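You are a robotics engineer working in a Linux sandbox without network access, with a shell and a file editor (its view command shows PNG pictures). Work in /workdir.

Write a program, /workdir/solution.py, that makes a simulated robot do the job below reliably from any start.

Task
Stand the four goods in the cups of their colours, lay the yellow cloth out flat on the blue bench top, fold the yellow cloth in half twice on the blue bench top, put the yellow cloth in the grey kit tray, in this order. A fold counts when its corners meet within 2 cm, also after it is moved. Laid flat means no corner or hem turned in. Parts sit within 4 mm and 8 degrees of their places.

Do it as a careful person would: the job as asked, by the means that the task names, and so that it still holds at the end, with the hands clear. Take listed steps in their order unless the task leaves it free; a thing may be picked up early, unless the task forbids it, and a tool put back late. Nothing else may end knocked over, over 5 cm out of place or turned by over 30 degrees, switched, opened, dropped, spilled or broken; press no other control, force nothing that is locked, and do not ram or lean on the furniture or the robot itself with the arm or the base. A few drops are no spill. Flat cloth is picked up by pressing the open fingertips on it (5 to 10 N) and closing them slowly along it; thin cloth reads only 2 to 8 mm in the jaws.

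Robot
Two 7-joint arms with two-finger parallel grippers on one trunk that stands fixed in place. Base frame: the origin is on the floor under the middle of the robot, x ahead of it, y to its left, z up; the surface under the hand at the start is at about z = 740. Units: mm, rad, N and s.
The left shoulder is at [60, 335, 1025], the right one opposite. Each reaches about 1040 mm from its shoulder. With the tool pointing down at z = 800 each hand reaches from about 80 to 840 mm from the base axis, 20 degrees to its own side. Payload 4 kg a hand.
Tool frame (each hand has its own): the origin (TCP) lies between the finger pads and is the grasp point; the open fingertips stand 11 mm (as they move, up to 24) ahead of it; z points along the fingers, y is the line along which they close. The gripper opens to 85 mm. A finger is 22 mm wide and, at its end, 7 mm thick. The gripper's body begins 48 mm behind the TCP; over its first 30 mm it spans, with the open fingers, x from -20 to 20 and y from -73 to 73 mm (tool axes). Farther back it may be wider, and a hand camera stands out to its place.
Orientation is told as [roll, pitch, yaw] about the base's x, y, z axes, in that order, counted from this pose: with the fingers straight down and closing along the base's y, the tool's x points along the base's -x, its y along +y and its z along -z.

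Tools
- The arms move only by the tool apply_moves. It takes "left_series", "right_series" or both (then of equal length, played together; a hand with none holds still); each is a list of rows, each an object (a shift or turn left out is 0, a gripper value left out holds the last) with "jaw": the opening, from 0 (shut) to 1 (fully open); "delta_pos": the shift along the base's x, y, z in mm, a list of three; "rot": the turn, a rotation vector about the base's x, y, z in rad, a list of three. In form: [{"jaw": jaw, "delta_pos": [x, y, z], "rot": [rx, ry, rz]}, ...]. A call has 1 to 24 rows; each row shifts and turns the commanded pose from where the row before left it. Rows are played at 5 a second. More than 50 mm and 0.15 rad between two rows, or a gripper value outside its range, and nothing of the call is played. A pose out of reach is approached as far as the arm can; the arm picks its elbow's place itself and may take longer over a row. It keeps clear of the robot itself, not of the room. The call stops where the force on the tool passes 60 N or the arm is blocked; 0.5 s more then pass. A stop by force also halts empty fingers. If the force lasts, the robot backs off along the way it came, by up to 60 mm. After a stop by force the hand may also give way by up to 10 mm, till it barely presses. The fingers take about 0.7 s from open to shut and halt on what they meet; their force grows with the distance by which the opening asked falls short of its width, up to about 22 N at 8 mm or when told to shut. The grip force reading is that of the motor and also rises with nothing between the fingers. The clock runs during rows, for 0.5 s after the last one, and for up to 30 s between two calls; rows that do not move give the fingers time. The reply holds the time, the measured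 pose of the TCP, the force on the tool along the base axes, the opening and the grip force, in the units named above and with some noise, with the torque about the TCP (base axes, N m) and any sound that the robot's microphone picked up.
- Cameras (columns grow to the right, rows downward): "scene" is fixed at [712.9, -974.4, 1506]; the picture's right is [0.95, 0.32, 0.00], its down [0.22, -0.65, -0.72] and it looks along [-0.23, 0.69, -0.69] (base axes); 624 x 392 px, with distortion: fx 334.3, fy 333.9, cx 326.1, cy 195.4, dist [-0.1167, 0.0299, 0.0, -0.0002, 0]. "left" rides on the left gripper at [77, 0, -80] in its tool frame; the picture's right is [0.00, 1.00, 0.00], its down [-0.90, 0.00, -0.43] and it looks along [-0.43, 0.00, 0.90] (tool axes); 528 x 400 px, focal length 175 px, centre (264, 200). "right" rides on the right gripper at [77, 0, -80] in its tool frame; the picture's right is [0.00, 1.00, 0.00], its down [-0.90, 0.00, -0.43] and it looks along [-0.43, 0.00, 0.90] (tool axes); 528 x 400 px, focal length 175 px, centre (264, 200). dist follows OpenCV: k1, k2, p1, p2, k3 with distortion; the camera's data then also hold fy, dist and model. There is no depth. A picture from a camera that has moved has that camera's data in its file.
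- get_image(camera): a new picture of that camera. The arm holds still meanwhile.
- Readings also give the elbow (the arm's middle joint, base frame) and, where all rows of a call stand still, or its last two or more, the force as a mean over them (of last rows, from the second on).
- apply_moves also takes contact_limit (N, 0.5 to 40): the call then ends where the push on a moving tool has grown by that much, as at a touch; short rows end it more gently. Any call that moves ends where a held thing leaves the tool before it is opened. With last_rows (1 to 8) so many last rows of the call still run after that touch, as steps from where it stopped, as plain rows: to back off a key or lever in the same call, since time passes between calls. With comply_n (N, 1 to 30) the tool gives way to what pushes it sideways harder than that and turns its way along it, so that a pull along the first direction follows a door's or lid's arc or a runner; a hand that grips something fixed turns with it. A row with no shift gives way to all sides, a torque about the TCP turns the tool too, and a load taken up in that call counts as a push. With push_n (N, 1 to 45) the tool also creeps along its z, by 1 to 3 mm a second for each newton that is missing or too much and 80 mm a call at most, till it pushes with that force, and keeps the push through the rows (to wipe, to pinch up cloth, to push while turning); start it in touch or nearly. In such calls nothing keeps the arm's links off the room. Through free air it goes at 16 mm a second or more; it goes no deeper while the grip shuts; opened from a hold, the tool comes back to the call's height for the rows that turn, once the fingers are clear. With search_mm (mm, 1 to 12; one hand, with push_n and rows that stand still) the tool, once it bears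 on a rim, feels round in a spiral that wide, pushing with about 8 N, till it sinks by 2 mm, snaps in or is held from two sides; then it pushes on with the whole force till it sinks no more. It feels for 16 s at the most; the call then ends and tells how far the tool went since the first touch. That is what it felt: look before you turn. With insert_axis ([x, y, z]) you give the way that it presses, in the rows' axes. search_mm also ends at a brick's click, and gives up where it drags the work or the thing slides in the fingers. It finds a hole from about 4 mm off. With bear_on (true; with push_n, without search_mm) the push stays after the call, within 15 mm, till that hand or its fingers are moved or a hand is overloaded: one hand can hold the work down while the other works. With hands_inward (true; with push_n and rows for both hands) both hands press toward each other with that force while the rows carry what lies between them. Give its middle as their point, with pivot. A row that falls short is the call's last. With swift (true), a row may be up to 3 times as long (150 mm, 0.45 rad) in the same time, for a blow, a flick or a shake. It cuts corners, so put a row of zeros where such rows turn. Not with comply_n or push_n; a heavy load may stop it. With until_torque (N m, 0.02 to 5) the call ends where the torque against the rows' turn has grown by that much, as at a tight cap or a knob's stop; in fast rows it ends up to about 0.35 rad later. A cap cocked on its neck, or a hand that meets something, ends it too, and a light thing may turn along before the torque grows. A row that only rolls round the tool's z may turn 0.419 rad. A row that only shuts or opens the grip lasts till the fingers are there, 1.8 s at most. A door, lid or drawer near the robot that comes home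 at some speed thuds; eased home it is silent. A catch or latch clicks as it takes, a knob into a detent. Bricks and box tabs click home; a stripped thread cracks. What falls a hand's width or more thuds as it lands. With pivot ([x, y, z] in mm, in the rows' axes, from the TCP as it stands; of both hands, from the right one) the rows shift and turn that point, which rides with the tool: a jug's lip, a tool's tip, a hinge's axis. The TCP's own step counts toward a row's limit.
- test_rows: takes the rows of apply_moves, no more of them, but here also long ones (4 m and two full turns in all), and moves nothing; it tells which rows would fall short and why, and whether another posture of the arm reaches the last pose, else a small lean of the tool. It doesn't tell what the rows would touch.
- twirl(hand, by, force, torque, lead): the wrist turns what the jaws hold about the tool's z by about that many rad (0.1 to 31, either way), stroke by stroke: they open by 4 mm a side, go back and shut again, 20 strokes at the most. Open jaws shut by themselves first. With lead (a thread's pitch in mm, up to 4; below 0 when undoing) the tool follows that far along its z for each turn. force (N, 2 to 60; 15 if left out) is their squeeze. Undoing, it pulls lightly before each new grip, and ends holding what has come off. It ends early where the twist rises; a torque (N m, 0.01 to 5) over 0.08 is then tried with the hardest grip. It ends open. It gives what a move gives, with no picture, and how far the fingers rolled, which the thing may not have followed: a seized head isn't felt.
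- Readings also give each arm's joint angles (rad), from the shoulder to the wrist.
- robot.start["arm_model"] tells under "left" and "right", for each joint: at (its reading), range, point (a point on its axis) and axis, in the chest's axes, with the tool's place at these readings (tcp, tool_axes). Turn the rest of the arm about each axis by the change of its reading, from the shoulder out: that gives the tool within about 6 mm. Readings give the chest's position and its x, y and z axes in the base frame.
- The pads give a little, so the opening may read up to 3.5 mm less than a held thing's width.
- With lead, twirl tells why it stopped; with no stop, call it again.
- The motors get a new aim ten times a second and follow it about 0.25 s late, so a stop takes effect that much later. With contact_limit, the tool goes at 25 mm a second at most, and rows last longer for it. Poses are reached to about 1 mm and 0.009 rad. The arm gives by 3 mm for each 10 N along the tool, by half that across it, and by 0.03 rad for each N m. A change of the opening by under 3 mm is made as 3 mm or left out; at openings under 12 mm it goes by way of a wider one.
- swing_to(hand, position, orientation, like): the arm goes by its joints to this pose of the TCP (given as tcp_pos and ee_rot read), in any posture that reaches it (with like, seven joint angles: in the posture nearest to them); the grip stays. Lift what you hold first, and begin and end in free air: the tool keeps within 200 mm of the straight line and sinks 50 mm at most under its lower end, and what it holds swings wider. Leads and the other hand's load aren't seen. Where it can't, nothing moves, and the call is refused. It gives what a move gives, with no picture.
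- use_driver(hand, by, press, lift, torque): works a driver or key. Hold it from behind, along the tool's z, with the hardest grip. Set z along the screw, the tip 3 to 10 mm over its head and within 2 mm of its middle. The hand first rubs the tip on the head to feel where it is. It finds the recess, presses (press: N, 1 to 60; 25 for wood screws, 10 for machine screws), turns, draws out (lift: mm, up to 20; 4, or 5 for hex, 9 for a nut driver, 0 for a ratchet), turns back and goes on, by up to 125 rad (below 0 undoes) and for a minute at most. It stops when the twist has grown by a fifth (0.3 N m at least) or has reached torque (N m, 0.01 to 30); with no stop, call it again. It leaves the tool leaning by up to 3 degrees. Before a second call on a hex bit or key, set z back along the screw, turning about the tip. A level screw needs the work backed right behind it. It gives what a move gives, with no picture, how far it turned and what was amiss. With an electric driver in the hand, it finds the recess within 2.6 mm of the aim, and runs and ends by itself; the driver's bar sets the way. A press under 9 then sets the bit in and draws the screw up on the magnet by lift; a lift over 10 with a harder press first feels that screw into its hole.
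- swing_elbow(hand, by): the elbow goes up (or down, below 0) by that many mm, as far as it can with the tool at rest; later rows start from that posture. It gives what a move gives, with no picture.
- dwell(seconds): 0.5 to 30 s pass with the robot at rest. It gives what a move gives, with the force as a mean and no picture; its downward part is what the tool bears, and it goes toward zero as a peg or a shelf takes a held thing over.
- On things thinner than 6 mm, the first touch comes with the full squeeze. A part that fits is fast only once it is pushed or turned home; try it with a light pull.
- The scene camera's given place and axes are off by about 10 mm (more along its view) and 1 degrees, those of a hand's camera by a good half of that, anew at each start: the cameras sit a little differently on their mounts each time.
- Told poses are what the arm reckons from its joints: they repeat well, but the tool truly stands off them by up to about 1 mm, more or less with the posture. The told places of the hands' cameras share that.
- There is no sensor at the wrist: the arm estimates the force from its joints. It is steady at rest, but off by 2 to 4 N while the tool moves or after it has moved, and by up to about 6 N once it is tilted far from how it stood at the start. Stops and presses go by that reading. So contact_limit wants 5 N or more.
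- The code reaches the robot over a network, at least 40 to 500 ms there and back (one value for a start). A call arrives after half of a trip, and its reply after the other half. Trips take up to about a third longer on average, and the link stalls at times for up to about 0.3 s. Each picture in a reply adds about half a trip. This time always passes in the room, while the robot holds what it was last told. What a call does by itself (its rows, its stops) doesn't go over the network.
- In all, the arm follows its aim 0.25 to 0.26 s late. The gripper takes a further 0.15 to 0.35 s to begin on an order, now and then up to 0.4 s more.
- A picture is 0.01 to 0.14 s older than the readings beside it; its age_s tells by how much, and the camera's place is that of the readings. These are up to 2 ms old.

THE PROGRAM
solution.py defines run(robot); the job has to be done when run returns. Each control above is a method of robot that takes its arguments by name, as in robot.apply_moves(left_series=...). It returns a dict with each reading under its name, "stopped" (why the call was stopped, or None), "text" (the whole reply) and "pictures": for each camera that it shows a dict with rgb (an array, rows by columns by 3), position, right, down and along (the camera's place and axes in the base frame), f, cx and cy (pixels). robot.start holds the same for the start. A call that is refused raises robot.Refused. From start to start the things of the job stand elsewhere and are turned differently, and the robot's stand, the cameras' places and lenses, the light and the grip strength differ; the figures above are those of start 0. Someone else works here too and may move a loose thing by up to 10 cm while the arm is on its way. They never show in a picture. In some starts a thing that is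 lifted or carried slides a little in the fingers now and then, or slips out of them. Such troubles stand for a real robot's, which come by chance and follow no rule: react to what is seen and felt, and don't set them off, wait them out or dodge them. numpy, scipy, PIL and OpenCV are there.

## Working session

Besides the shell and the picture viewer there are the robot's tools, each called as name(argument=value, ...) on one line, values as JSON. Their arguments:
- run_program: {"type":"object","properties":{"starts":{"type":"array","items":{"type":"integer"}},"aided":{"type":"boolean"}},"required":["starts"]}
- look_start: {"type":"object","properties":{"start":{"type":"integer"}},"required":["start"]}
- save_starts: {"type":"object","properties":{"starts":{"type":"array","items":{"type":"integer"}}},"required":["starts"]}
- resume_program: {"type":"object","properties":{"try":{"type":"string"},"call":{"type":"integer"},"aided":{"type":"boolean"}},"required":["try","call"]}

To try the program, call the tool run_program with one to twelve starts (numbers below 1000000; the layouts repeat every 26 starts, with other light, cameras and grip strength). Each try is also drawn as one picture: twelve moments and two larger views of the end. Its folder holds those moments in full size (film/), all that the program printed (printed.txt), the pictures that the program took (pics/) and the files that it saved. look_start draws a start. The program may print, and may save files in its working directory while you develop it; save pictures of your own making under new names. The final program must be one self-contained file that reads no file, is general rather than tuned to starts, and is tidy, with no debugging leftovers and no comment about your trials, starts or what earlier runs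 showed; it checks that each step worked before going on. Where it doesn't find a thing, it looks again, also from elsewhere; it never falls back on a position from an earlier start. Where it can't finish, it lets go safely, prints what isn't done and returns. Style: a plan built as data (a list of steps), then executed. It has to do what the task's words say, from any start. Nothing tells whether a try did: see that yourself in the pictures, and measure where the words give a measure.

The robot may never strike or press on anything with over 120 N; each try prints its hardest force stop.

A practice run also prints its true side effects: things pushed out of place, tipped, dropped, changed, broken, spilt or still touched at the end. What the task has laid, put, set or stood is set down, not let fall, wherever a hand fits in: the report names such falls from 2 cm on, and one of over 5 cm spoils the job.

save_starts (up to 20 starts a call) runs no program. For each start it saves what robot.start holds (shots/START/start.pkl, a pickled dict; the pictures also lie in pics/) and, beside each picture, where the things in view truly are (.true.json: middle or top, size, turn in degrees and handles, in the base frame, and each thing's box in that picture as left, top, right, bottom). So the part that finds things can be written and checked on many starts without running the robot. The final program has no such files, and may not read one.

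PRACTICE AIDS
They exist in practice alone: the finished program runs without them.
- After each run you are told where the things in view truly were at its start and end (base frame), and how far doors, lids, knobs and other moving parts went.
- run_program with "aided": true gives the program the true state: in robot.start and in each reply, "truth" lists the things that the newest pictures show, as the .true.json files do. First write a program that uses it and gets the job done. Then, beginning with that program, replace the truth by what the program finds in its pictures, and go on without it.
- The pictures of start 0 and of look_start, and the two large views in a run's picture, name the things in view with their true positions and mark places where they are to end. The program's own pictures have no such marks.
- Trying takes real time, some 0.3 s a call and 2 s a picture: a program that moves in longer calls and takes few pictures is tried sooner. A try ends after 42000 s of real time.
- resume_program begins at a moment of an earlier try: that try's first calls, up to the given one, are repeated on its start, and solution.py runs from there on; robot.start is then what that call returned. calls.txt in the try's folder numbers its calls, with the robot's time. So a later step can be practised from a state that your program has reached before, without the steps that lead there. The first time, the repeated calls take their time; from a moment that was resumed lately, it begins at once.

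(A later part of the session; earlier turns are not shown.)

```bash
cd /workdir && ls src exp dev && wc -l src/*.py
```

```text
dev:
base0.py
build.sh
cal0.py
cal1.py
col0.py
crop.py
cstat.py
e_pic.pkl
e_tcp.pkl
fix005.pkl
folds.py
hook.py
ik.pkl
ik2.py
ikdata.py
ikfit.py
lib.py
lim.py
mkstate.py
mock.py
mont.py
pics.py
pleats.py
prof0.py
res.sh
seq.py
show.py
side.py
story.py
sum.sh
summ.py
t_blunt.py
t_cal.py
t_catch.py
t_comf.py
t_fallen.py
t_flat.py
t_hang.py
t_hang2.py
t_hover.py
t_kind.py
t_loc.py
t_match.py
t_out.py
t_plan.py
t_pleat.py
t_policy.py
t_prof.py
t_sag.py
t_seat.py
t_slide.py
t_stage.py
t_stroke.py
t_tilt.py
t_tr.py
tile.py
tops.py
tr.py
var.sh
vd.sh
vp.sh
worst.py
zoom.py

exp:
base.py
d1.py
dbg.py
e1.py
f2.py
m1.py
m2.py
m3.py
m4.py
m5.py
m6.py
pic.py
r0.py
r1.py
r2.py
r3.py
r4.py
r5.py
s1.py
state.py
v1.py
v2.py
v3.py
v4.py
v5.py
var.py

src:
10_head.py
20_arms.py
30_views.py
40_scene.py
45_goods_seen.py
50_job.py
60_goods.py
62_goods_plan.py
64_goods_move.py
70_cloth_seen.py
72_cloth_hands.py
73_smooth.py
74_spread.py
76_fold.py
90_plan.py
    65 src/10_head.py
   220 src/20_arms.py
   124 src/30_views.py
   186 src/40_scene.py
   168 src/45_goods_seen.py
   195 src/50_job.py
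   103 src/60_goods.py
   166 src/62_goods_plan.py
   194 src/64_goods_move.py
   133 src/70_cloth_seen.py
   244 src/72_cloth_hands.py
   157 src/73_smooth.py
   176 src/74_spread.py
   112 src/76_fold.py
    43 src/90_plan.py
  2286 total
```

```bash
cd /workdir && cat src/76_fold.py src/90_plan.py
```

```text
# ---------------------------------------------------------------- folding the cloth and stowing it

def plan_fold(job, grips, lays_for, allowance=0.0):
    """The lift by grips at both ends of the new crease, or None if the arms cannot make it. The half that comes
    to lie below has the longer way round the bend at the fingers, and gets the allowance for it."""
    hold, lay, comfort = best_hold(job, grips, lays_for)
    debug("comfort", comfort)
    shift = -allowance / 2 * along(heading(lay.direction) + hold.heading - lay.heading)
    hold = Hold({hand: grip._replace(xy=grip.xy + shift) for hand, grip in hold.grips.items()})
    return Lift("fold", hold, lay, (CLOTH - grips[0].opening) / 2 + 15) if comfort >= 0 else None


def plan_first_fold(job):
    """Turned in the air by most of a quarter turn, the cloth lies right for both hands at the next fold."""
    def handy(ends, direction):
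        return sum(np.maximum(np.linalg.norm(ends - 55 * direction - SHOULDER[hand][:2], axis=1) - 690, 0)
                   for hand in HANDS)

    sides = np.roll(job.cloth.frame, -1, 0) - job.cloth.frame
    grips = side_grips(job.cloth, int(abs(sides[0, 1]) > abs(sides[1, 1])), 0.5, 12.0, min(VAR["w1"] + 20 * job.missed_folds, 78.0))
    return plan_fold(job, grips, lambda hold: plan_lays(job, [0.35], hold.span, CLOTH, [270, 240], wish=handy))


def plan_second_fold(job):
    """At the open side the fingertips stand level and well inside the edges, so that they hold both layers;
    the hand at the first crease leans out of the way. The new crease comes to lie toward the robot."""
    def by_the_tray(ends, _):
        return 0.4 * np.linalg.norm(ends - job.tray.point(CLOTH_BAY, 0) - [10, 310], axis=1)

    grips = []
    for way, inset, splay, delay in ((-job.crease, 25.0, 0.0, VAR["lead"]), (job.crease, 17.0, 0.33, 0)):
        point, inward = job.cloth.side_point(job.cloth.side_toward(way))
        grips.append(Grip(point + inset * inward, heading(inward), VAR["w2"], splay=splay, delay=delay))
    return plan_fold(job, grips, lambda hold: plan_lays(job, [np.pi / 2], hold.span, CLOTH / 2, [250, 220], [1], by_the_tray), VAR["allow"])


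def has_size(outline, length, width):
    sides = np.sort(outline.sides)
    debug("size?", outline.spread, outline.sides, outline.corner_gaps, outline.raggedness)
    return np.abs(sides - [width, width, length, length]).max() < 25


def fold(job, lift, push, tilt, length, width):
    """Lift the cloth so that it hangs in two equal halves, lay it down like that, and check its new size."""
    if not lift:
        raise Trouble("the cloth lies out of reach")
    _, hold, lay, hanging = lift
    debug_hold(hold, lay)
    if not pinch(job, hold, push):
        job.missed_folds += 1
        raise Trouble("the fingers missed the cloth")
    # The fingertips slide a little as they press; any pull between them would draw the inner layer out.
    hold = Hold({hand: grip._replace(xy=job.arms.tip(hand)[:2]) for hand, grip in hold.grips.items()})
    hold.slack = VAR["slack"] * (push > LIGHT_PUSH)
    hang_and_lay(job, hold, lay, hanging, 9.0 + 5 * tilt, tilt)
    open_hands(job, {hand: 28 * lay.direction for hand in HANDS}, 50.0 - 40 * tilt)
    job.go({hand: Pose(job.arms.pos(hand) + at(SIDE[hand] * 50 * along(lay.heading), 50.0)) for hand in HANDS})
    job.cloth_place, job.crease = lay.end - 55 * lay.direction, lay.direction
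    look_at_cloth(job, "folded")
    if not has_size(job.cloth, length, width):
        raise Trouble("the fold is uneven")


def fold_once(job):
    fold(job, plan_first_fold(job), LIGHT_PUSH, 0.0, CLOTH, CLOTH / 2)


def fold_again(job):
    fold(job, plan_second_fold(job), FIRM_PUSH, VAR["tilt"], CLOTH / 2, CLOTH / 2)


def slide_cloth(job, goal, facing_way):
    """Press the open fingertips on the folded cloth and slide it, as it is, until its middle is at the goal
    and its crease faces this way."""
    outline = job.cloth
    angle = wrap(heading(facing_way) - heading(-outline.side_point(outline.side_toward(job.crease))[1]))
    options = [[reaching(hand, at(xy, BENCH_Z + 7), yaw + by, 70.0, level=True) for xy, by in ((outline.middle, 0), (goal, angle))]
               + [hand] for hand in HANDS for yaw in np.arange(8) * np.pi / 4]
    first, last, hand = max(options, key=lambda option: min(
        roll_room(option[2], option[:2]), 3 * clearance(job, option[:2]), 60 + 10 * SIDE[option[2]]) - 400 * sum(map(slant, option[:2])))
    approach(job, {hand: first})
    job.go({hand: Pose(), "rows": 3}, push_n=5.0)
    job.go({hand: Pose(last.pos + job.arms.pos(hand) - first.pos, last.rot), "step": 15}, push_n=5.0)
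    job.go({hand: Pose(job.arms.pos(hand) + 60 * UP)})
    job.cloth_place, job.crease = goal, facing_way
    look_at_cloth(job, "turned")


def stow_cloth(job):
    """Slide the folded cloth beside the tray, take it deep by its crease and draw it straight over the wall into the bay."""
    job.go({"left": PARKED["left"]})
    find_tray(job)
    bay, entry = job.tray.point(CLOTH_BAY, 0), along(job.tray.yaw - np.pi / 2)
    slide_cloth(job, bay - 250 * entry, entry)
    edge, inward = job.cloth.side_point(job.cloth.side_toward(entry))
    hold = Hold({CARRIER: Grip(edge + 11 * inward, heading(-inward) + np.pi / 2, 62.0, 31 * inward)})
    debug_hold(hold, Lay(bay, entry, 0, 0), "stow")
    if not pinch(job, hold, VAR["stow"]):
        raise Trouble("the fingers missed the cloth")
    way = [(hold.middle + 15 * entry, 30, 0.06, 20), (bay - 135 * entry, 100, 0.18, 20), (bay - 60 * entry, 100, 0.3, 20),
           (bay + 18 * entry, 32, 0.3, 20), (bay + 43 * entry, 20, 0.3, 12)]
    job.go(*({CARRIER: reaching(CARRIER, at(xy, BENCH_Z + height), job.tray.yaw, 0.0, -tilt * entry), "step": step}
             for xy, height, tilt, step in way))
    debug_look(job, hold, "towed")
    open_hands(job, {CARRIER: 18 * entry}, 30.0)
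    job.cloth, whole = trace_cloth(job.look_from(CARRIER, viewpoint(CARRIER, bay, 930.0, facing(CARRIER, bay, 0.5))), TRAY_FLOOR_Z + 5)
    debug_tell(job, "stowed", job.cloth)
    if not job.cloth or job.tray.distance(job.cloth.points).max() > 0:
        raise Trouble("the cloth is not all in the tray")
    job.cloth_place = job.cloth.middle
    if not has_size(job.cloth, CLOTH / 2, CLOTH / 2):
        raise Trouble("the folds have shifted")
# ---------------------------------------------------------------- the plan

def stand_clear(job):
    """Check that the goods still stand in their cups, and take the hands away."""
    check_cups(job)
    if len(job.seated) < len(GOODS):
        stand_goods(job)
    job.shift(PARKED)


# After trouble in a step, the hands let go by its release, and the plan goes on so many steps back.
Step = namedtuple("Step", "title action release back tries")

PLAN = [
    Step("find the bench and the tray", get_bearings, Job.unwind, back=0, tries=2),
    Step("stand the four goods in their cups", stand_goods, free_carrier, back=0, tries=3),
    Step("lay the cloth out flat", spread_cloth, free_hands, back=0, tries=2),
    Step("fold the cloth in half", fold_once, free_hands, back=1, tries=5),
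    Step("fold the cloth in half again", fold_again, free_hands, back=2, tries=4),
    Step("put the cloth in the tray", stow_cloth, free_hands, back=3, tries=3),
    Step("check the tray and stand clear", stand_clear, free_carrier, back=0, tries=2),
]


def run(robot):
    job, index, failures = Job(robot), 0, [0] * len(PLAN)
    while index < len(PLAN):
        step = PLAN[index]
        try:
            step.action(job)
            note(f"Done: {step.title}.")
            index += 1
        except Trouble as trouble:
            note(f"Could not {step.title}: {trouble}.")
            with contextlib.suppress(Trouble):
                step.release(job)
            failures[index] += 1
            if failures[index] == step.tries:
                with contextlib.suppress(Trouble):
                    job.shift(PARKED)
                note("Not done: " + "; ".join(step.title for step in PLAN[index:]) + ".")
                return
            index -= step.back
```

```bash
cd /workdir && cat src/10_head.py src/20_arms.py src/50_job.py
```

```text
"""Stand four goods in their cups, spread a cloth, fold it twice and lay it in the tray.

Lengths are in mm and angles in rad, in the robot's base frame unless said otherwise.
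The job is the list PLAN at the end of this file; run() works through it.
"""
import contextlib
import itertools
from collections import namedtuple
from functools import cached_property

import cv2
import numpy as np
from scipy.ndimage import gaussian_filter1d, map_coordinates, minimum_filter1d
from scipy.optimize import least_squares
from scipy.spatial.transform import Rotation

HANDS = ("left", "right")
SIDE = {"left": 1.0, "right": -1.0}
UP = np.array([0.0, 0.0, 1.0])
BENCH_Z = 740.0


class Trouble(Exception):
    """A step cannot go on as planned."""


def note(*words):
    """Tell how the job is going."""
    print(*words)


def norm(v):
    return float(np.linalg.norm(v))


def unit(v):
    v = np.asarray(v, float)
    return v / max(norm(v), 1e-9)


def wrap(angle):
    return (angle + np.pi) % (2 * np.pi) - np.pi


def heading(v):
    return float(np.arctan2(v[1], v[0]))


def along(angle):
    return np.array([np.cos(angle), np.sin(angle)])


def across(v):
    """A level vector turned a quarter turn to the left."""
    return np.array([-v[1], v[0]])


def at(xy, z):
    """Level coordinates (one point or many) raised to a height."""
    xy = np.asarray(xy, float)[..., :2]
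    return np.concatenate([xy, np.broadcast_to(np.asarray(z, float)[..., None], xy.shape[:-1] + (1,))], -1)


def turn(rotvec):
    return Rotation.from_rotvec(rotvec).as_matrix()
# ---------------------------------------------------------------- arms

FINGERS_DOWN = np.diag([-1.0, 1.0, -1.0])
JAW_MAX = 85.0
UPPER_ARM, FOREARM, WRIST_TO_TCP = 421.0, 314.0, 309.5
SHOULDER = {hand: np.array([60.0, 335.0 * SIDE[hand], 1025.0]) for hand in HANDS}

Pose = namedtuple("Pose", "pos rot jaw", defaults=(None, None, None))
Posture = namedtuple("Posture", "elbow wrist span bend roll")


def fingertip(opening):
    """How far the fingertips stand ahead of the TCP; they swing forward as they shut."""
    return np.sqrt(57.5 ** 2 - (opening / 2 - 5.5) ** 2) - 33.0


def tool(yaw, pitch=0.0, lean=(0.0, 0.0)):
    """Tool axes: pitched about the closing line, turned by yaw, then leant so that the fingers
    point toward the level vector lean, by its length."""
    return turn([lean[1], -lean[0], 0.0]) @ turn(UP * yaw) @ turn([0.0, pitch, 0.0]) @ FINGERS_DOWN


def yaw_of(rot):
    return heading(rot[:, 1]) - np.pi / 2


def posture(hand, pos, rot):
    """Roughly how the arm stands at a pose, with the elbow up."""
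    wrist = pos - WRIST_TO_TCP * rot[:, 2] - SHOULDER[hand]
    span = min(norm(wrist), UPPER_ARM + FOREARM - 1.0)
    out = unit(wrist)
    ahead = (span ** 2 + UPPER_ARM ** 2 - FOREARM ** 2) / (2 * span)
    elbow = ahead * out + np.sqrt(max(UPPER_ARM ** 2 - ahead ** 2, 0.0)) * unit(UP - out * out[2])
    forearm = unit(span * out - elbow)
    hinge = unit(np.cross(forearm, rot[:, 2]))
    roll = np.arctan2(-SIDE[hand] * hinge @ rot[:, 0], -hinge @ rot[:, 1])
    bend = np.arccos(np.clip(forearm @ rot[:, 2], -1, 1))
    return Posture(SHOULDER[hand] + elbow, SHOULDER[hand] + wrist, norm(wrist), float(bend), float(roll))


def ease(hand, pos, rot):
    """How far a pose lies inside the arm's comfortable range, in mm (below 0: outside it)."""
    _, _, span, bend, roll = posture(hand, pos, rot)
    return min(722.0 - span, span - 275.0, 200 * (1.92 - bend), 200 * (bend - 0.3), 200 * (2.95 - abs(roll)))


def roll_room(hand, poses):
    """Like ease, for the wrist's roll on the way through several poses."""
    return 200 * (2.95 - np.abs(np.unwrap([posture(hand, pose.pos, pose.rot).roll for pose in poses])).max())


def arm_gap(poses):
    """Roughly the least distance between the two arms."""
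    balls = []
    for hand, pose in poses.items():
        elbow, wrist = posture(hand, pose.pos, pose.rot)[:2]
        middles = np.r_[np.linspace(pose.pos - 60 * pose.rot[:, 2], wrist, 7), np.linspace(wrist, elbow, 8),
                        pose.pos + np.array([[75.0, 0, -87], [62, 0, -150]]) @ pose.rot.T]
        balls.append((middles, np.r_[60, 60, 60, 62, 66, 70, 70, [60] * 8, 36, 45]))
    (a, radii_a), (b, radii_b) = balls
    return float((np.linalg.norm(a[:, None] - b, axis=2) - radii_a[:, None] - radii_b).min())


def drawn_in(hand, pose):
    """The pose moved level toward the shoulder as far as the arm's length requires."""
    wrist = pose.pos - WRIST_TO_TCP * pose.rot[:, 2] - SHOULDER[hand]
    excess = norm(wrist[:2]) - np.sqrt(max(728.0 ** 2 - wrist[2] ** 2, 0.0))
    return pose._replace(pos=pose.pos - max(excess, 0.0) * unit(at(wrist, 0.0)))


class Chain:
    """One arm's joints. It follows a path with the least joint motion, so its elbow wanders."""

    def __init__(self, model, chest):
        self.at, self.ranges, self.points, self.axes, self.tcp = (np.array(model[key], float)
                                                                  for key in ("at", "range", "point", "axis", "tcp"))
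        self.chest = np.array(chest, float)

    def frames(self, joints):
        """A point on each joint's axis, these axes, and the TCP."""
        rot, shift, points, axes = np.eye(3), self.chest, [], []
        for point, axis, own in zip(self.points, self.axes, turn(self.axes * (joints - self.at)[:, None])):
            points.append(rot @ point + shift)
            axes.append(rot @ axis)
            rot = rot @ own
            shift = points[-1] - rot @ point
        return np.array(points), np.array(axes), rot @ self.tcp + shift

    def after(self, joints, row):
        """The joints after a row."""
        for _ in range(3):
            points, axes, tcp = self.frames(joints)
            jacobian = np.c_[np.cross(axes, tcp - points) / 1000, axes]
            twist = np.r_[np.divide(row["delta_pos"], 1000), row["rot"]] / 3
            joints = joints + jacobian @ np.linalg.solve(jacobian.T @ jacobian + 1e-5 * np.eye(6), twist)
        return joints

    def strays(self, joints, wall):
        """Whether the elbow should be brought back to its highest place: near the side wall or a joint's end,
        or when it has swung far, the hand is in free air and the upper arm would not then stand upright."""
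        points, _, tcp = self.frames(joints)
        elbow, out = points[3] - points[1], unit(points[5] - points[1])
        aside = elbow - (elbow @ out) * out
        top = unit(UP - out * out[2])
        highest, swivel = elbow - aside + norm(aside) * top, np.arccos(np.clip(unit(aside) @ top, -1, 1))
        if points[3][1] > wall - 85 and elbow[1] > highest[1] + 20:
            return True
        if np.abs(self.ranges - joints[:, None]).min() < 0.1 and swivel > 0.15:
            return True
        return swivel > 0.35 and norm(aside) > 90 and tcp[2] > BENCH_Z + 85 and highest[:2] @ unit(out[:2]) > 110


class Arms:
    """Moves the hands along straight legs between absolute poses and keeps the latest readings."""

    def __init__(self, robot):
        self.robot = robot
        self.state = robot.start
        self.chains = {hand: Chain(self.state["arm_model"][hand], self.state["chest position"]) for hand in HANDS}
        self.side_wall, self.cramped = np.inf, set()

    def pos(self, hand):
        return np.array(self.state[hand + "_tcp_pos"], float)

    def rot(self, hand):
        return Rotation.from_euler("xyz", self.state[hand + "_ee_rot"]).as_matrix() @ FINGERS_DOWN

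    def opening(self, hand):
        return float(self.state[hand + "_gripper_width"])

    def tip(self, hand):
        return self.pos(hand) + self.rot(hand)[:, 2] * fingertip(self.opening(hand))

    def force(self, hand):
        return np.array(self.state.get(hand + "_mean force", self.state[hand + "_contact_force"]), float)

    def call(self, control, **arguments):
        try:
            self.state = getattr(self.robot, control)(**arguments)
        except self.robot.Refused as refusal:
            raise Trouble(f"{control} was refused: {refusal}") from refusal
        return self.state

    @staticmethod
    def _turns(hand, start, goal, joint):
        """Split a change of orientation into a roll about the tool's axis, taken the way round that
        the last joint allows from its present angle, and a tilt."""
        tilt = np.cross(start.rot[:, 2], goal.rot[:, 2])
        tilt = unit(tilt) * np.arctan2(norm(tilt), start.rot[:, 2] @ goal.rot[:, 2])
        rest = start.rot.T @ turn(-tilt) @ goal.rot
        roll = np.arctan2(rest[1, 0], rest[0, 0])
        if abs(roll) > 0.7:
            change = posture(hand, goal.pos, goal.rot).roll - joint
            roll += 2 * np.pi * np.round((SIDE[hand] * change - roll) / (2 * np.pi))
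        return roll, tilt

    def trace(self, legs):
        """The poses, row by row, of legs given as dicts: hand -> Pose, 'step' (mm a row), 'rows' (at least)."""
        hands = [hand for hand in HANDS if any(hand in leg for leg in legs)]
        path = {hand: [Pose(self.pos(hand), self.rot(hand))] for hand in hands}
        joints = {hand: self.state[hand + "_joint angles"][6] for hand in hands}
        for leg in legs:
            count, changes = leg.get("rows", 1), {}
            for hand in hands:
                start, goal = path[hand][-1], leg.get(hand, Pose())
                goal = Pose(start.pos if goal.pos is None else np.asarray(goal.pos, float),
                            start.rot if goal.rot is None else goal.rot, goal.jaw)
                roll, tilt = self._turns(hand, start, goal, joints[hand])
                joints[hand] += SIDE[hand] * roll
                changes[hand] = start, goal, roll, tilt
                count = max(count, int(np.ceil(norm(goal.pos - start.pos) / leg.get("step", 48.0))),
                            int(np.ceil(np.hypot(roll, norm(tilt)) / 0.145)))
            for count in itertools.count(count):
                rows = {hand: [drawn_in(hand, Pose(start.pos + share * (goal.pos - start.pos),
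                                                   turn(share * tilt) @ start.rot @ turn(UP * share * roll), goal.jaw))
                               for share in np.arange(1, count + 1) / count]
                        for hand, (start, goal, roll, tilt) in changes.items()}
                if all(norm(a.pos - b.pos) < 49.5 for h in hands for a, b in zip(path[h][-1:] + rows[h], rows[h])):
                    break
            for hand in hands:
                path[hand] += rows[hand]
        return path

    def _steady_rows(self, hand, rows, least):
        """How many of the rows, and at least so many, can be played before the elbow strays."""
        joints = np.array(self.state[hand + "_joint angles"], float)
        for count, row in enumerate(rows):
            if count >= least and self.chains[hand].strays(joints, self.side_wall):
                return count
            joints = self.chains[hand].after(joints, row)
        return len(rows)

    def move(self, *legs, **options):
        """Play the legs, and raise the elbows on the way where they stray. Returns why the robot stopped
        or fell short, or None."""
        series = {}
        for hand, poses in self.trace(legs).items():
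            rows = series[hand] = []
            for before, after in zip(poses, poses[1:]):
                rows.append({"delta_pos": (after.pos - before.pos).tolist(),
                             "rot": Rotation.from_matrix(after.rot @ before.rot.T).as_rotvec().tolist()})
                if after.jaw is not None:
                    rows[-1]["jaw"] = float(np.clip(after.jaw / JAW_MAX, 0.0, 1.0))
        least = dict.fromkeys(series, 24 if options else 1)
        while total := len(next(iter(series.values()))):
            size = int(np.ceil(total / np.ceil(total / 24)))
            steady = {hand: self._steady_rows(hand, rows[:size], least[hand]) for hand, rows in series.items()}
            count = min(steady.values())
            reply = self.call("apply_moves", **{hand + "_series": rows[:count] for hand, rows in series.items()}, **options)
            short = [key for key in reply if "out of reach" in key]
            self.cramped |= {key.split()[0] for key in short}
            if reply["stopped"] or short:
                return reply["stopped"] or short[0]
            for hand in series:
                if steady[hand] < min(size, count + 3):
                    if self.call("swing_elbow", hand=hand, by=200.0)["stopped"]:
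                        return self.state["stopped"]
                    least[hand] = 2 if norm(np.subtract(self.state[hand + "_elbow"], reply[hand + "_elbow"])) > 10 else 8
                series[hand] = series[hand][count:]
        return None
# ---------------------------------------------------------------- what the robot knows, and looking around

def hand_boxes(opening):
    """The hand as boxes in tool axes: their middles and half sizes."""
    tip, half = fingertip(opening), opening / 2
    spans = [((-20, 20), (-max(half + 31, 58), max(half + 31, 58)), (-78, -48)),    # body
             ((-42, 42), (-62, 62), (-105, -78)),
             ((-62, 46), (-46, 46), (-330, -105)),                                # wrist
             ((35, 108), (-16, 16), (-112, -62)),                                 # camera
             ((35, 95), (-48, 48), (-180, -120))]
    for s in (-1, 1):
        spans += [((-11, 11), sorted((s * half, s * (half + 9))), (tip - 22, tip)),
                  ((-13, 13), sorted((s * half, s * (half + 17))), (tip - 42, tip - 22)),
                  ((-20, 20), sorted((s * half, s * (half + 31))), (-48, tip - 42))]
    spans = np.array(spans, float)
    return spans.mean(2), (spans[..., 1] - spans[..., 0]) / 2


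def hand_corners(pose):
    middles, halves = hand_boxes(pose.jaw)
    signs = np.array(list(itertools.product((-1, 1), repeat=3)))
    return pose.pos + (middles[:, None] + halves[:, None] * signs).reshape(-1, 3) @ pose.rot.T


def hand_gap(pose, points, boxes=slice(None)):
    """The least distance from the hand to any of the points."""
    if not len(points):
        return 99.0
    middles, halves = hand_boxes(pose.jaw)
    over = np.abs(((points - pose.pos) @ pose.rot)[:, None] - middles[boxes]) - halves[boxes]
    return float((np.linalg.norm(np.maximum(over, 0), axis=2) + np.minimum(over.max(2), 0)).min())


TRAVEL_Z = BENCH_Z + 135  # fingertips at this height pass over every good


def above(pose, z=TRAVEL_Z):
    """The pose raised until the lowest part of the hand is at z."""
    return pose._replace(pos=pose.pos + UP * (z - hand_corners(pose)[:, 2].min()))


class Job:
    """The robot together with all that it has found out."""

    def __init__(self, robot):
        self.robot, self.arms = robot, Arms(robot)
        self.cameras, self.views = {}, []
        for hand in HANDS:
            picture = robot.start["pictures"][hand]
            self.cameras[hand] = Camera(picture, self.arms.pos(hand))
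            self.cameras[hand].balance(picture)
            self.views.append(View(hand, self.cameras[hand], picture, self.arms.pos(hand)))
        self.bench = self.tray = None
        self.goods, self.seated, self.lost, self.load = {}, set(), set(), None
        self.heap = np.zeros((0, 3))
        self.cloth = self.crease = None      # the cloth's outline, and the side of it that is its last fold
        self.cloth_place = np.array([500.0, 200.0])
        self.missed_folds = 0

    def look(self, hand):
        picture = self.robot.get_image(camera=hand)["pictures"][hand]
        self.views = self.views[-15:] + [View(hand, self.cameras[hand], picture, self.arms.pos(hand))]
        return self.views[-1]

    def pose(self, hand):
        return Pose(self.arms.pos(hand), self.arms.rot(hand), self.arms.opening(hand))

    def go(self, *legs, **options):
        """Move, and treat any stop as trouble."""
        stopped = self.arms.move(*legs, **options)
        if stopped:
            raise Trouble(stopped)

    def rise(self, hand):
        """A leg straight up to where the hand passes over all goods, if it is not there yet."""
        here = self.pose(hand)
        return {hand: Pose(at(here.pos, max(here.pos[2], above(here).pos[2])))}

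    def travel(self, hand, goal):
        """Legs that take the empty hand over everything to a pose above the goods."""
        start = self.rise(hand)[hand].pos
        path = self.arms.trace([{hand: Pose(start)}, {hand: goal}])[hand]
        lowest = min(hand_corners(pose._replace(jaw=goal.jaw))[:, 2].min() for pose in path if pose.pos[2] > start[2] - 1 or pose.jaw is not None)
        extra = UP * max(0.0, TRAVEL_Z - 5 - lowest)
        return [{hand: Pose(start + extra)}, {hand: goal._replace(pos=goal.pos + extra)}, {hand: goal}]

    def shift(self, goals):
        """Take both hands over the goods to their goals: together, or one after the other if that keeps the arms apart."""
        def gap(legs):
            path = self.arms.trace(legs)
            return min(15.0, *(arm_gap(dict(zip(HANDS, poses))) for poses in zip(path["left"][1:], path["right"][1:])))

        rise = {**self.rise("left"), **self.rise("right")}
        orders = [[goals]] + [[{hand: goals[hand]} for hand in order] for order in itertools.permutations(HANDS)]
        self.go(*max(([rise] + legs for legs in orders), key=gap), {})

    def unwind(self):
        """Lift each empty hand whose arm has fallen short of a pose, and swing that arm back to how it stood at first."""
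        start = self.robot.start
        for hand in sorted(self.arms.cramped):
            self.arms.move({hand: Pose(at(self.arms.pos(hand), max(self.arms.pos(hand)[2], TRAVEL_Z + 80)))})
            if self.arms.pos(hand)[2] > TRAVEL_Z + 60:
                with contextlib.suppress(Trouble):
                    self.arms.call("swing_to", hand=hand, position=list(start[hand + "_tcp_pos"]),
                                   orientation=list(start[hand + "_ee_rot"]), like=list(start[hand + "_joint angles"]))
        self.arms.cramped.clear()

    def look_from(self, hand, pose):
        self.go(*self.travel(hand, pose), {})
        return self.look(hand)

    def wall_gap(self, pose):
        """The least distance from the hand to the walls behind and left of the bench."""
        return float(self.bench.margins(hand_corners(pose))[:, [1, 3]].min())

    def obstacles(self, without=None):
        """Points on the tray and on the goods."""
        ahead, left = (np.linspace(-half, half, int(half / 4)) for half in TRAY_HALF)
        rim = [self.tray.point(u, v) for u in ahead for v in left[[0, -1]]]
        rim += [self.tray.point(u, v) for u in (ahead[0], CUP_ROW - 35, ahead[-1]) for v in left]
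        cups = [self.tray.cup(colour) + (radius + 2) * circle(16) for colour, (_, radius) in CUPS.items()]
        goods = [placing.cloud() for colour, placing in self.goods.items() if colour != without]
        return np.concatenate([at(rim, TRAY_RIM_Z), at(np.concatenate(cups), CUP_RIM_Z)] + goods)

    def resting(self, hand):
        """A pose high up at the hand's own side, out of the other hand's way."""
        y = min(self.bench.left - 190, 340.0) if hand == "left" else -400.0
        return Pose(np.array([400.0, y, 1080.0]), tool(SIDE[hand] * 1.2), JAW_MAX)


def viewpoint(hand, xy, z, yaw, pitch=0.0):
    """A pose from which the hand's camera has xy well in view, drawn in until the arm reaches it."""
    rot = tool(yaw, pitch)
    pos = at(xy, z) + at(along(yaw), 0.0) * (77 - (z + 80 - BENCH_Z) * np.tan(0.36 - pitch))
    for _ in range(60):
        if ease(hand, pos, rot) > 0:
            break
        outward = unit(at(pos - SHOULDER[hand], 0.0))
        pos = pos + 10 * outward * (1 if norm((pos - SHOULDER[hand])[:2]) < 450 else -1)
    return Pose(pos, rot, JAW_MAX)


def facing(hand, xy, twist):
    """The yaw that points away from the hand's shoulder toward xy, twisted the way that its wrist turns."""
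    return heading(xy - SHOULDER[hand][:2]) + SIDE[hand] * twist


def bench_tour(job, height=1020.0):
    """Pictures from above that together cover the bench."""
    bench = job.bench
    for hand, y in (("right", bench.right + 250), ("right", bench.right + 500), ("left", bench.left - 280)):
        for x in (bench.near + 180, bench.far - 150):
            xy = np.array([x, y])
            other = HANDS[hand == "left"]
            job.go({hand: Pose(at(job.arms.pos(hand), max(job.arms.pos(hand)[2], TRAVEL_Z + 40)))},
                   {hand: viewpoint(hand, xy, height, facing(hand, xy, 0.5)), other: job.resting(other)}, {})
            yield job.look(hand)


def trace_heap(views, bench):
    """Points that are yellow in every picture that shows them."""
    grid = np.stack(np.meshgrid(np.arange(bench.near, bench.far, 12.0), np.arange(bench.right, bench.left, 12.0),
                                BENCH_Z + np.array([8.0, 30, 50, 70])), -1).reshape(-1, 3)
    yellow, bare = np.zeros(len(grid)), np.zeros(len(grid))
    for view in views:
        pixels = view.project(grid)
        yellow += view.inside(pixels) * sample(view.mask("yellow"), pixels)
        bare += view.inside(pixels) * sample(view.mask("blue"), pixels)
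    return grid[(yellow > 1.5) & (bare < 0.5)]


def get_bearings(job):
    """Look at the cups and the bench's edges from several poses, and calibrate both cameras on them."""
    job.bench = rough_bench(job.views)
    job.arms.side_wall = job.bench.left
    found = next(filter(None, map(spot_cups, itertools.chain(job.views[-1:], bench_tour(job)))), None)
    if not found:
        raise Trouble("the tray's cups were not found")
    job.tray = found[0]
    for _ in range(3):
        cups = job.tray.point(CUP_ROW, 0)
        end = np.array([(job.bench.near + job.bench.far) / 2 - 60, job.bench.left - 230])
        views = []
        for z, twist, pitch in ((1000, 0.25, 0.0), (880, 0.25, 0.25), (880, 1.6, 0.1), (880, 3.1, 0.1)):
            left = Pose(at([np.clip(end[0], 420, 600), min(end[1], 330)], z + 15), tool(twist + 0.4 * (twist < 3), 0.0), JAW_MAX)
            job.go({"right": viewpoint("right", cups, z, facing("right", cups, twist), pitch), "left": left}, {})
            views += [job.look(hand) for hand in HANDS]
        job.bench, job.tray, agreement = calibrate(views, job.cameras)
        if agreement > 0.85:
            job.arms.side_wall = job.bench.left
            job.heap = trace_heap(views, job.bench)
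            if len(job.heap):
                job.cloth_place = job.heap[:, :2].mean(0)
            return
    raise Trouble("the cameras could not be calibrated")
```

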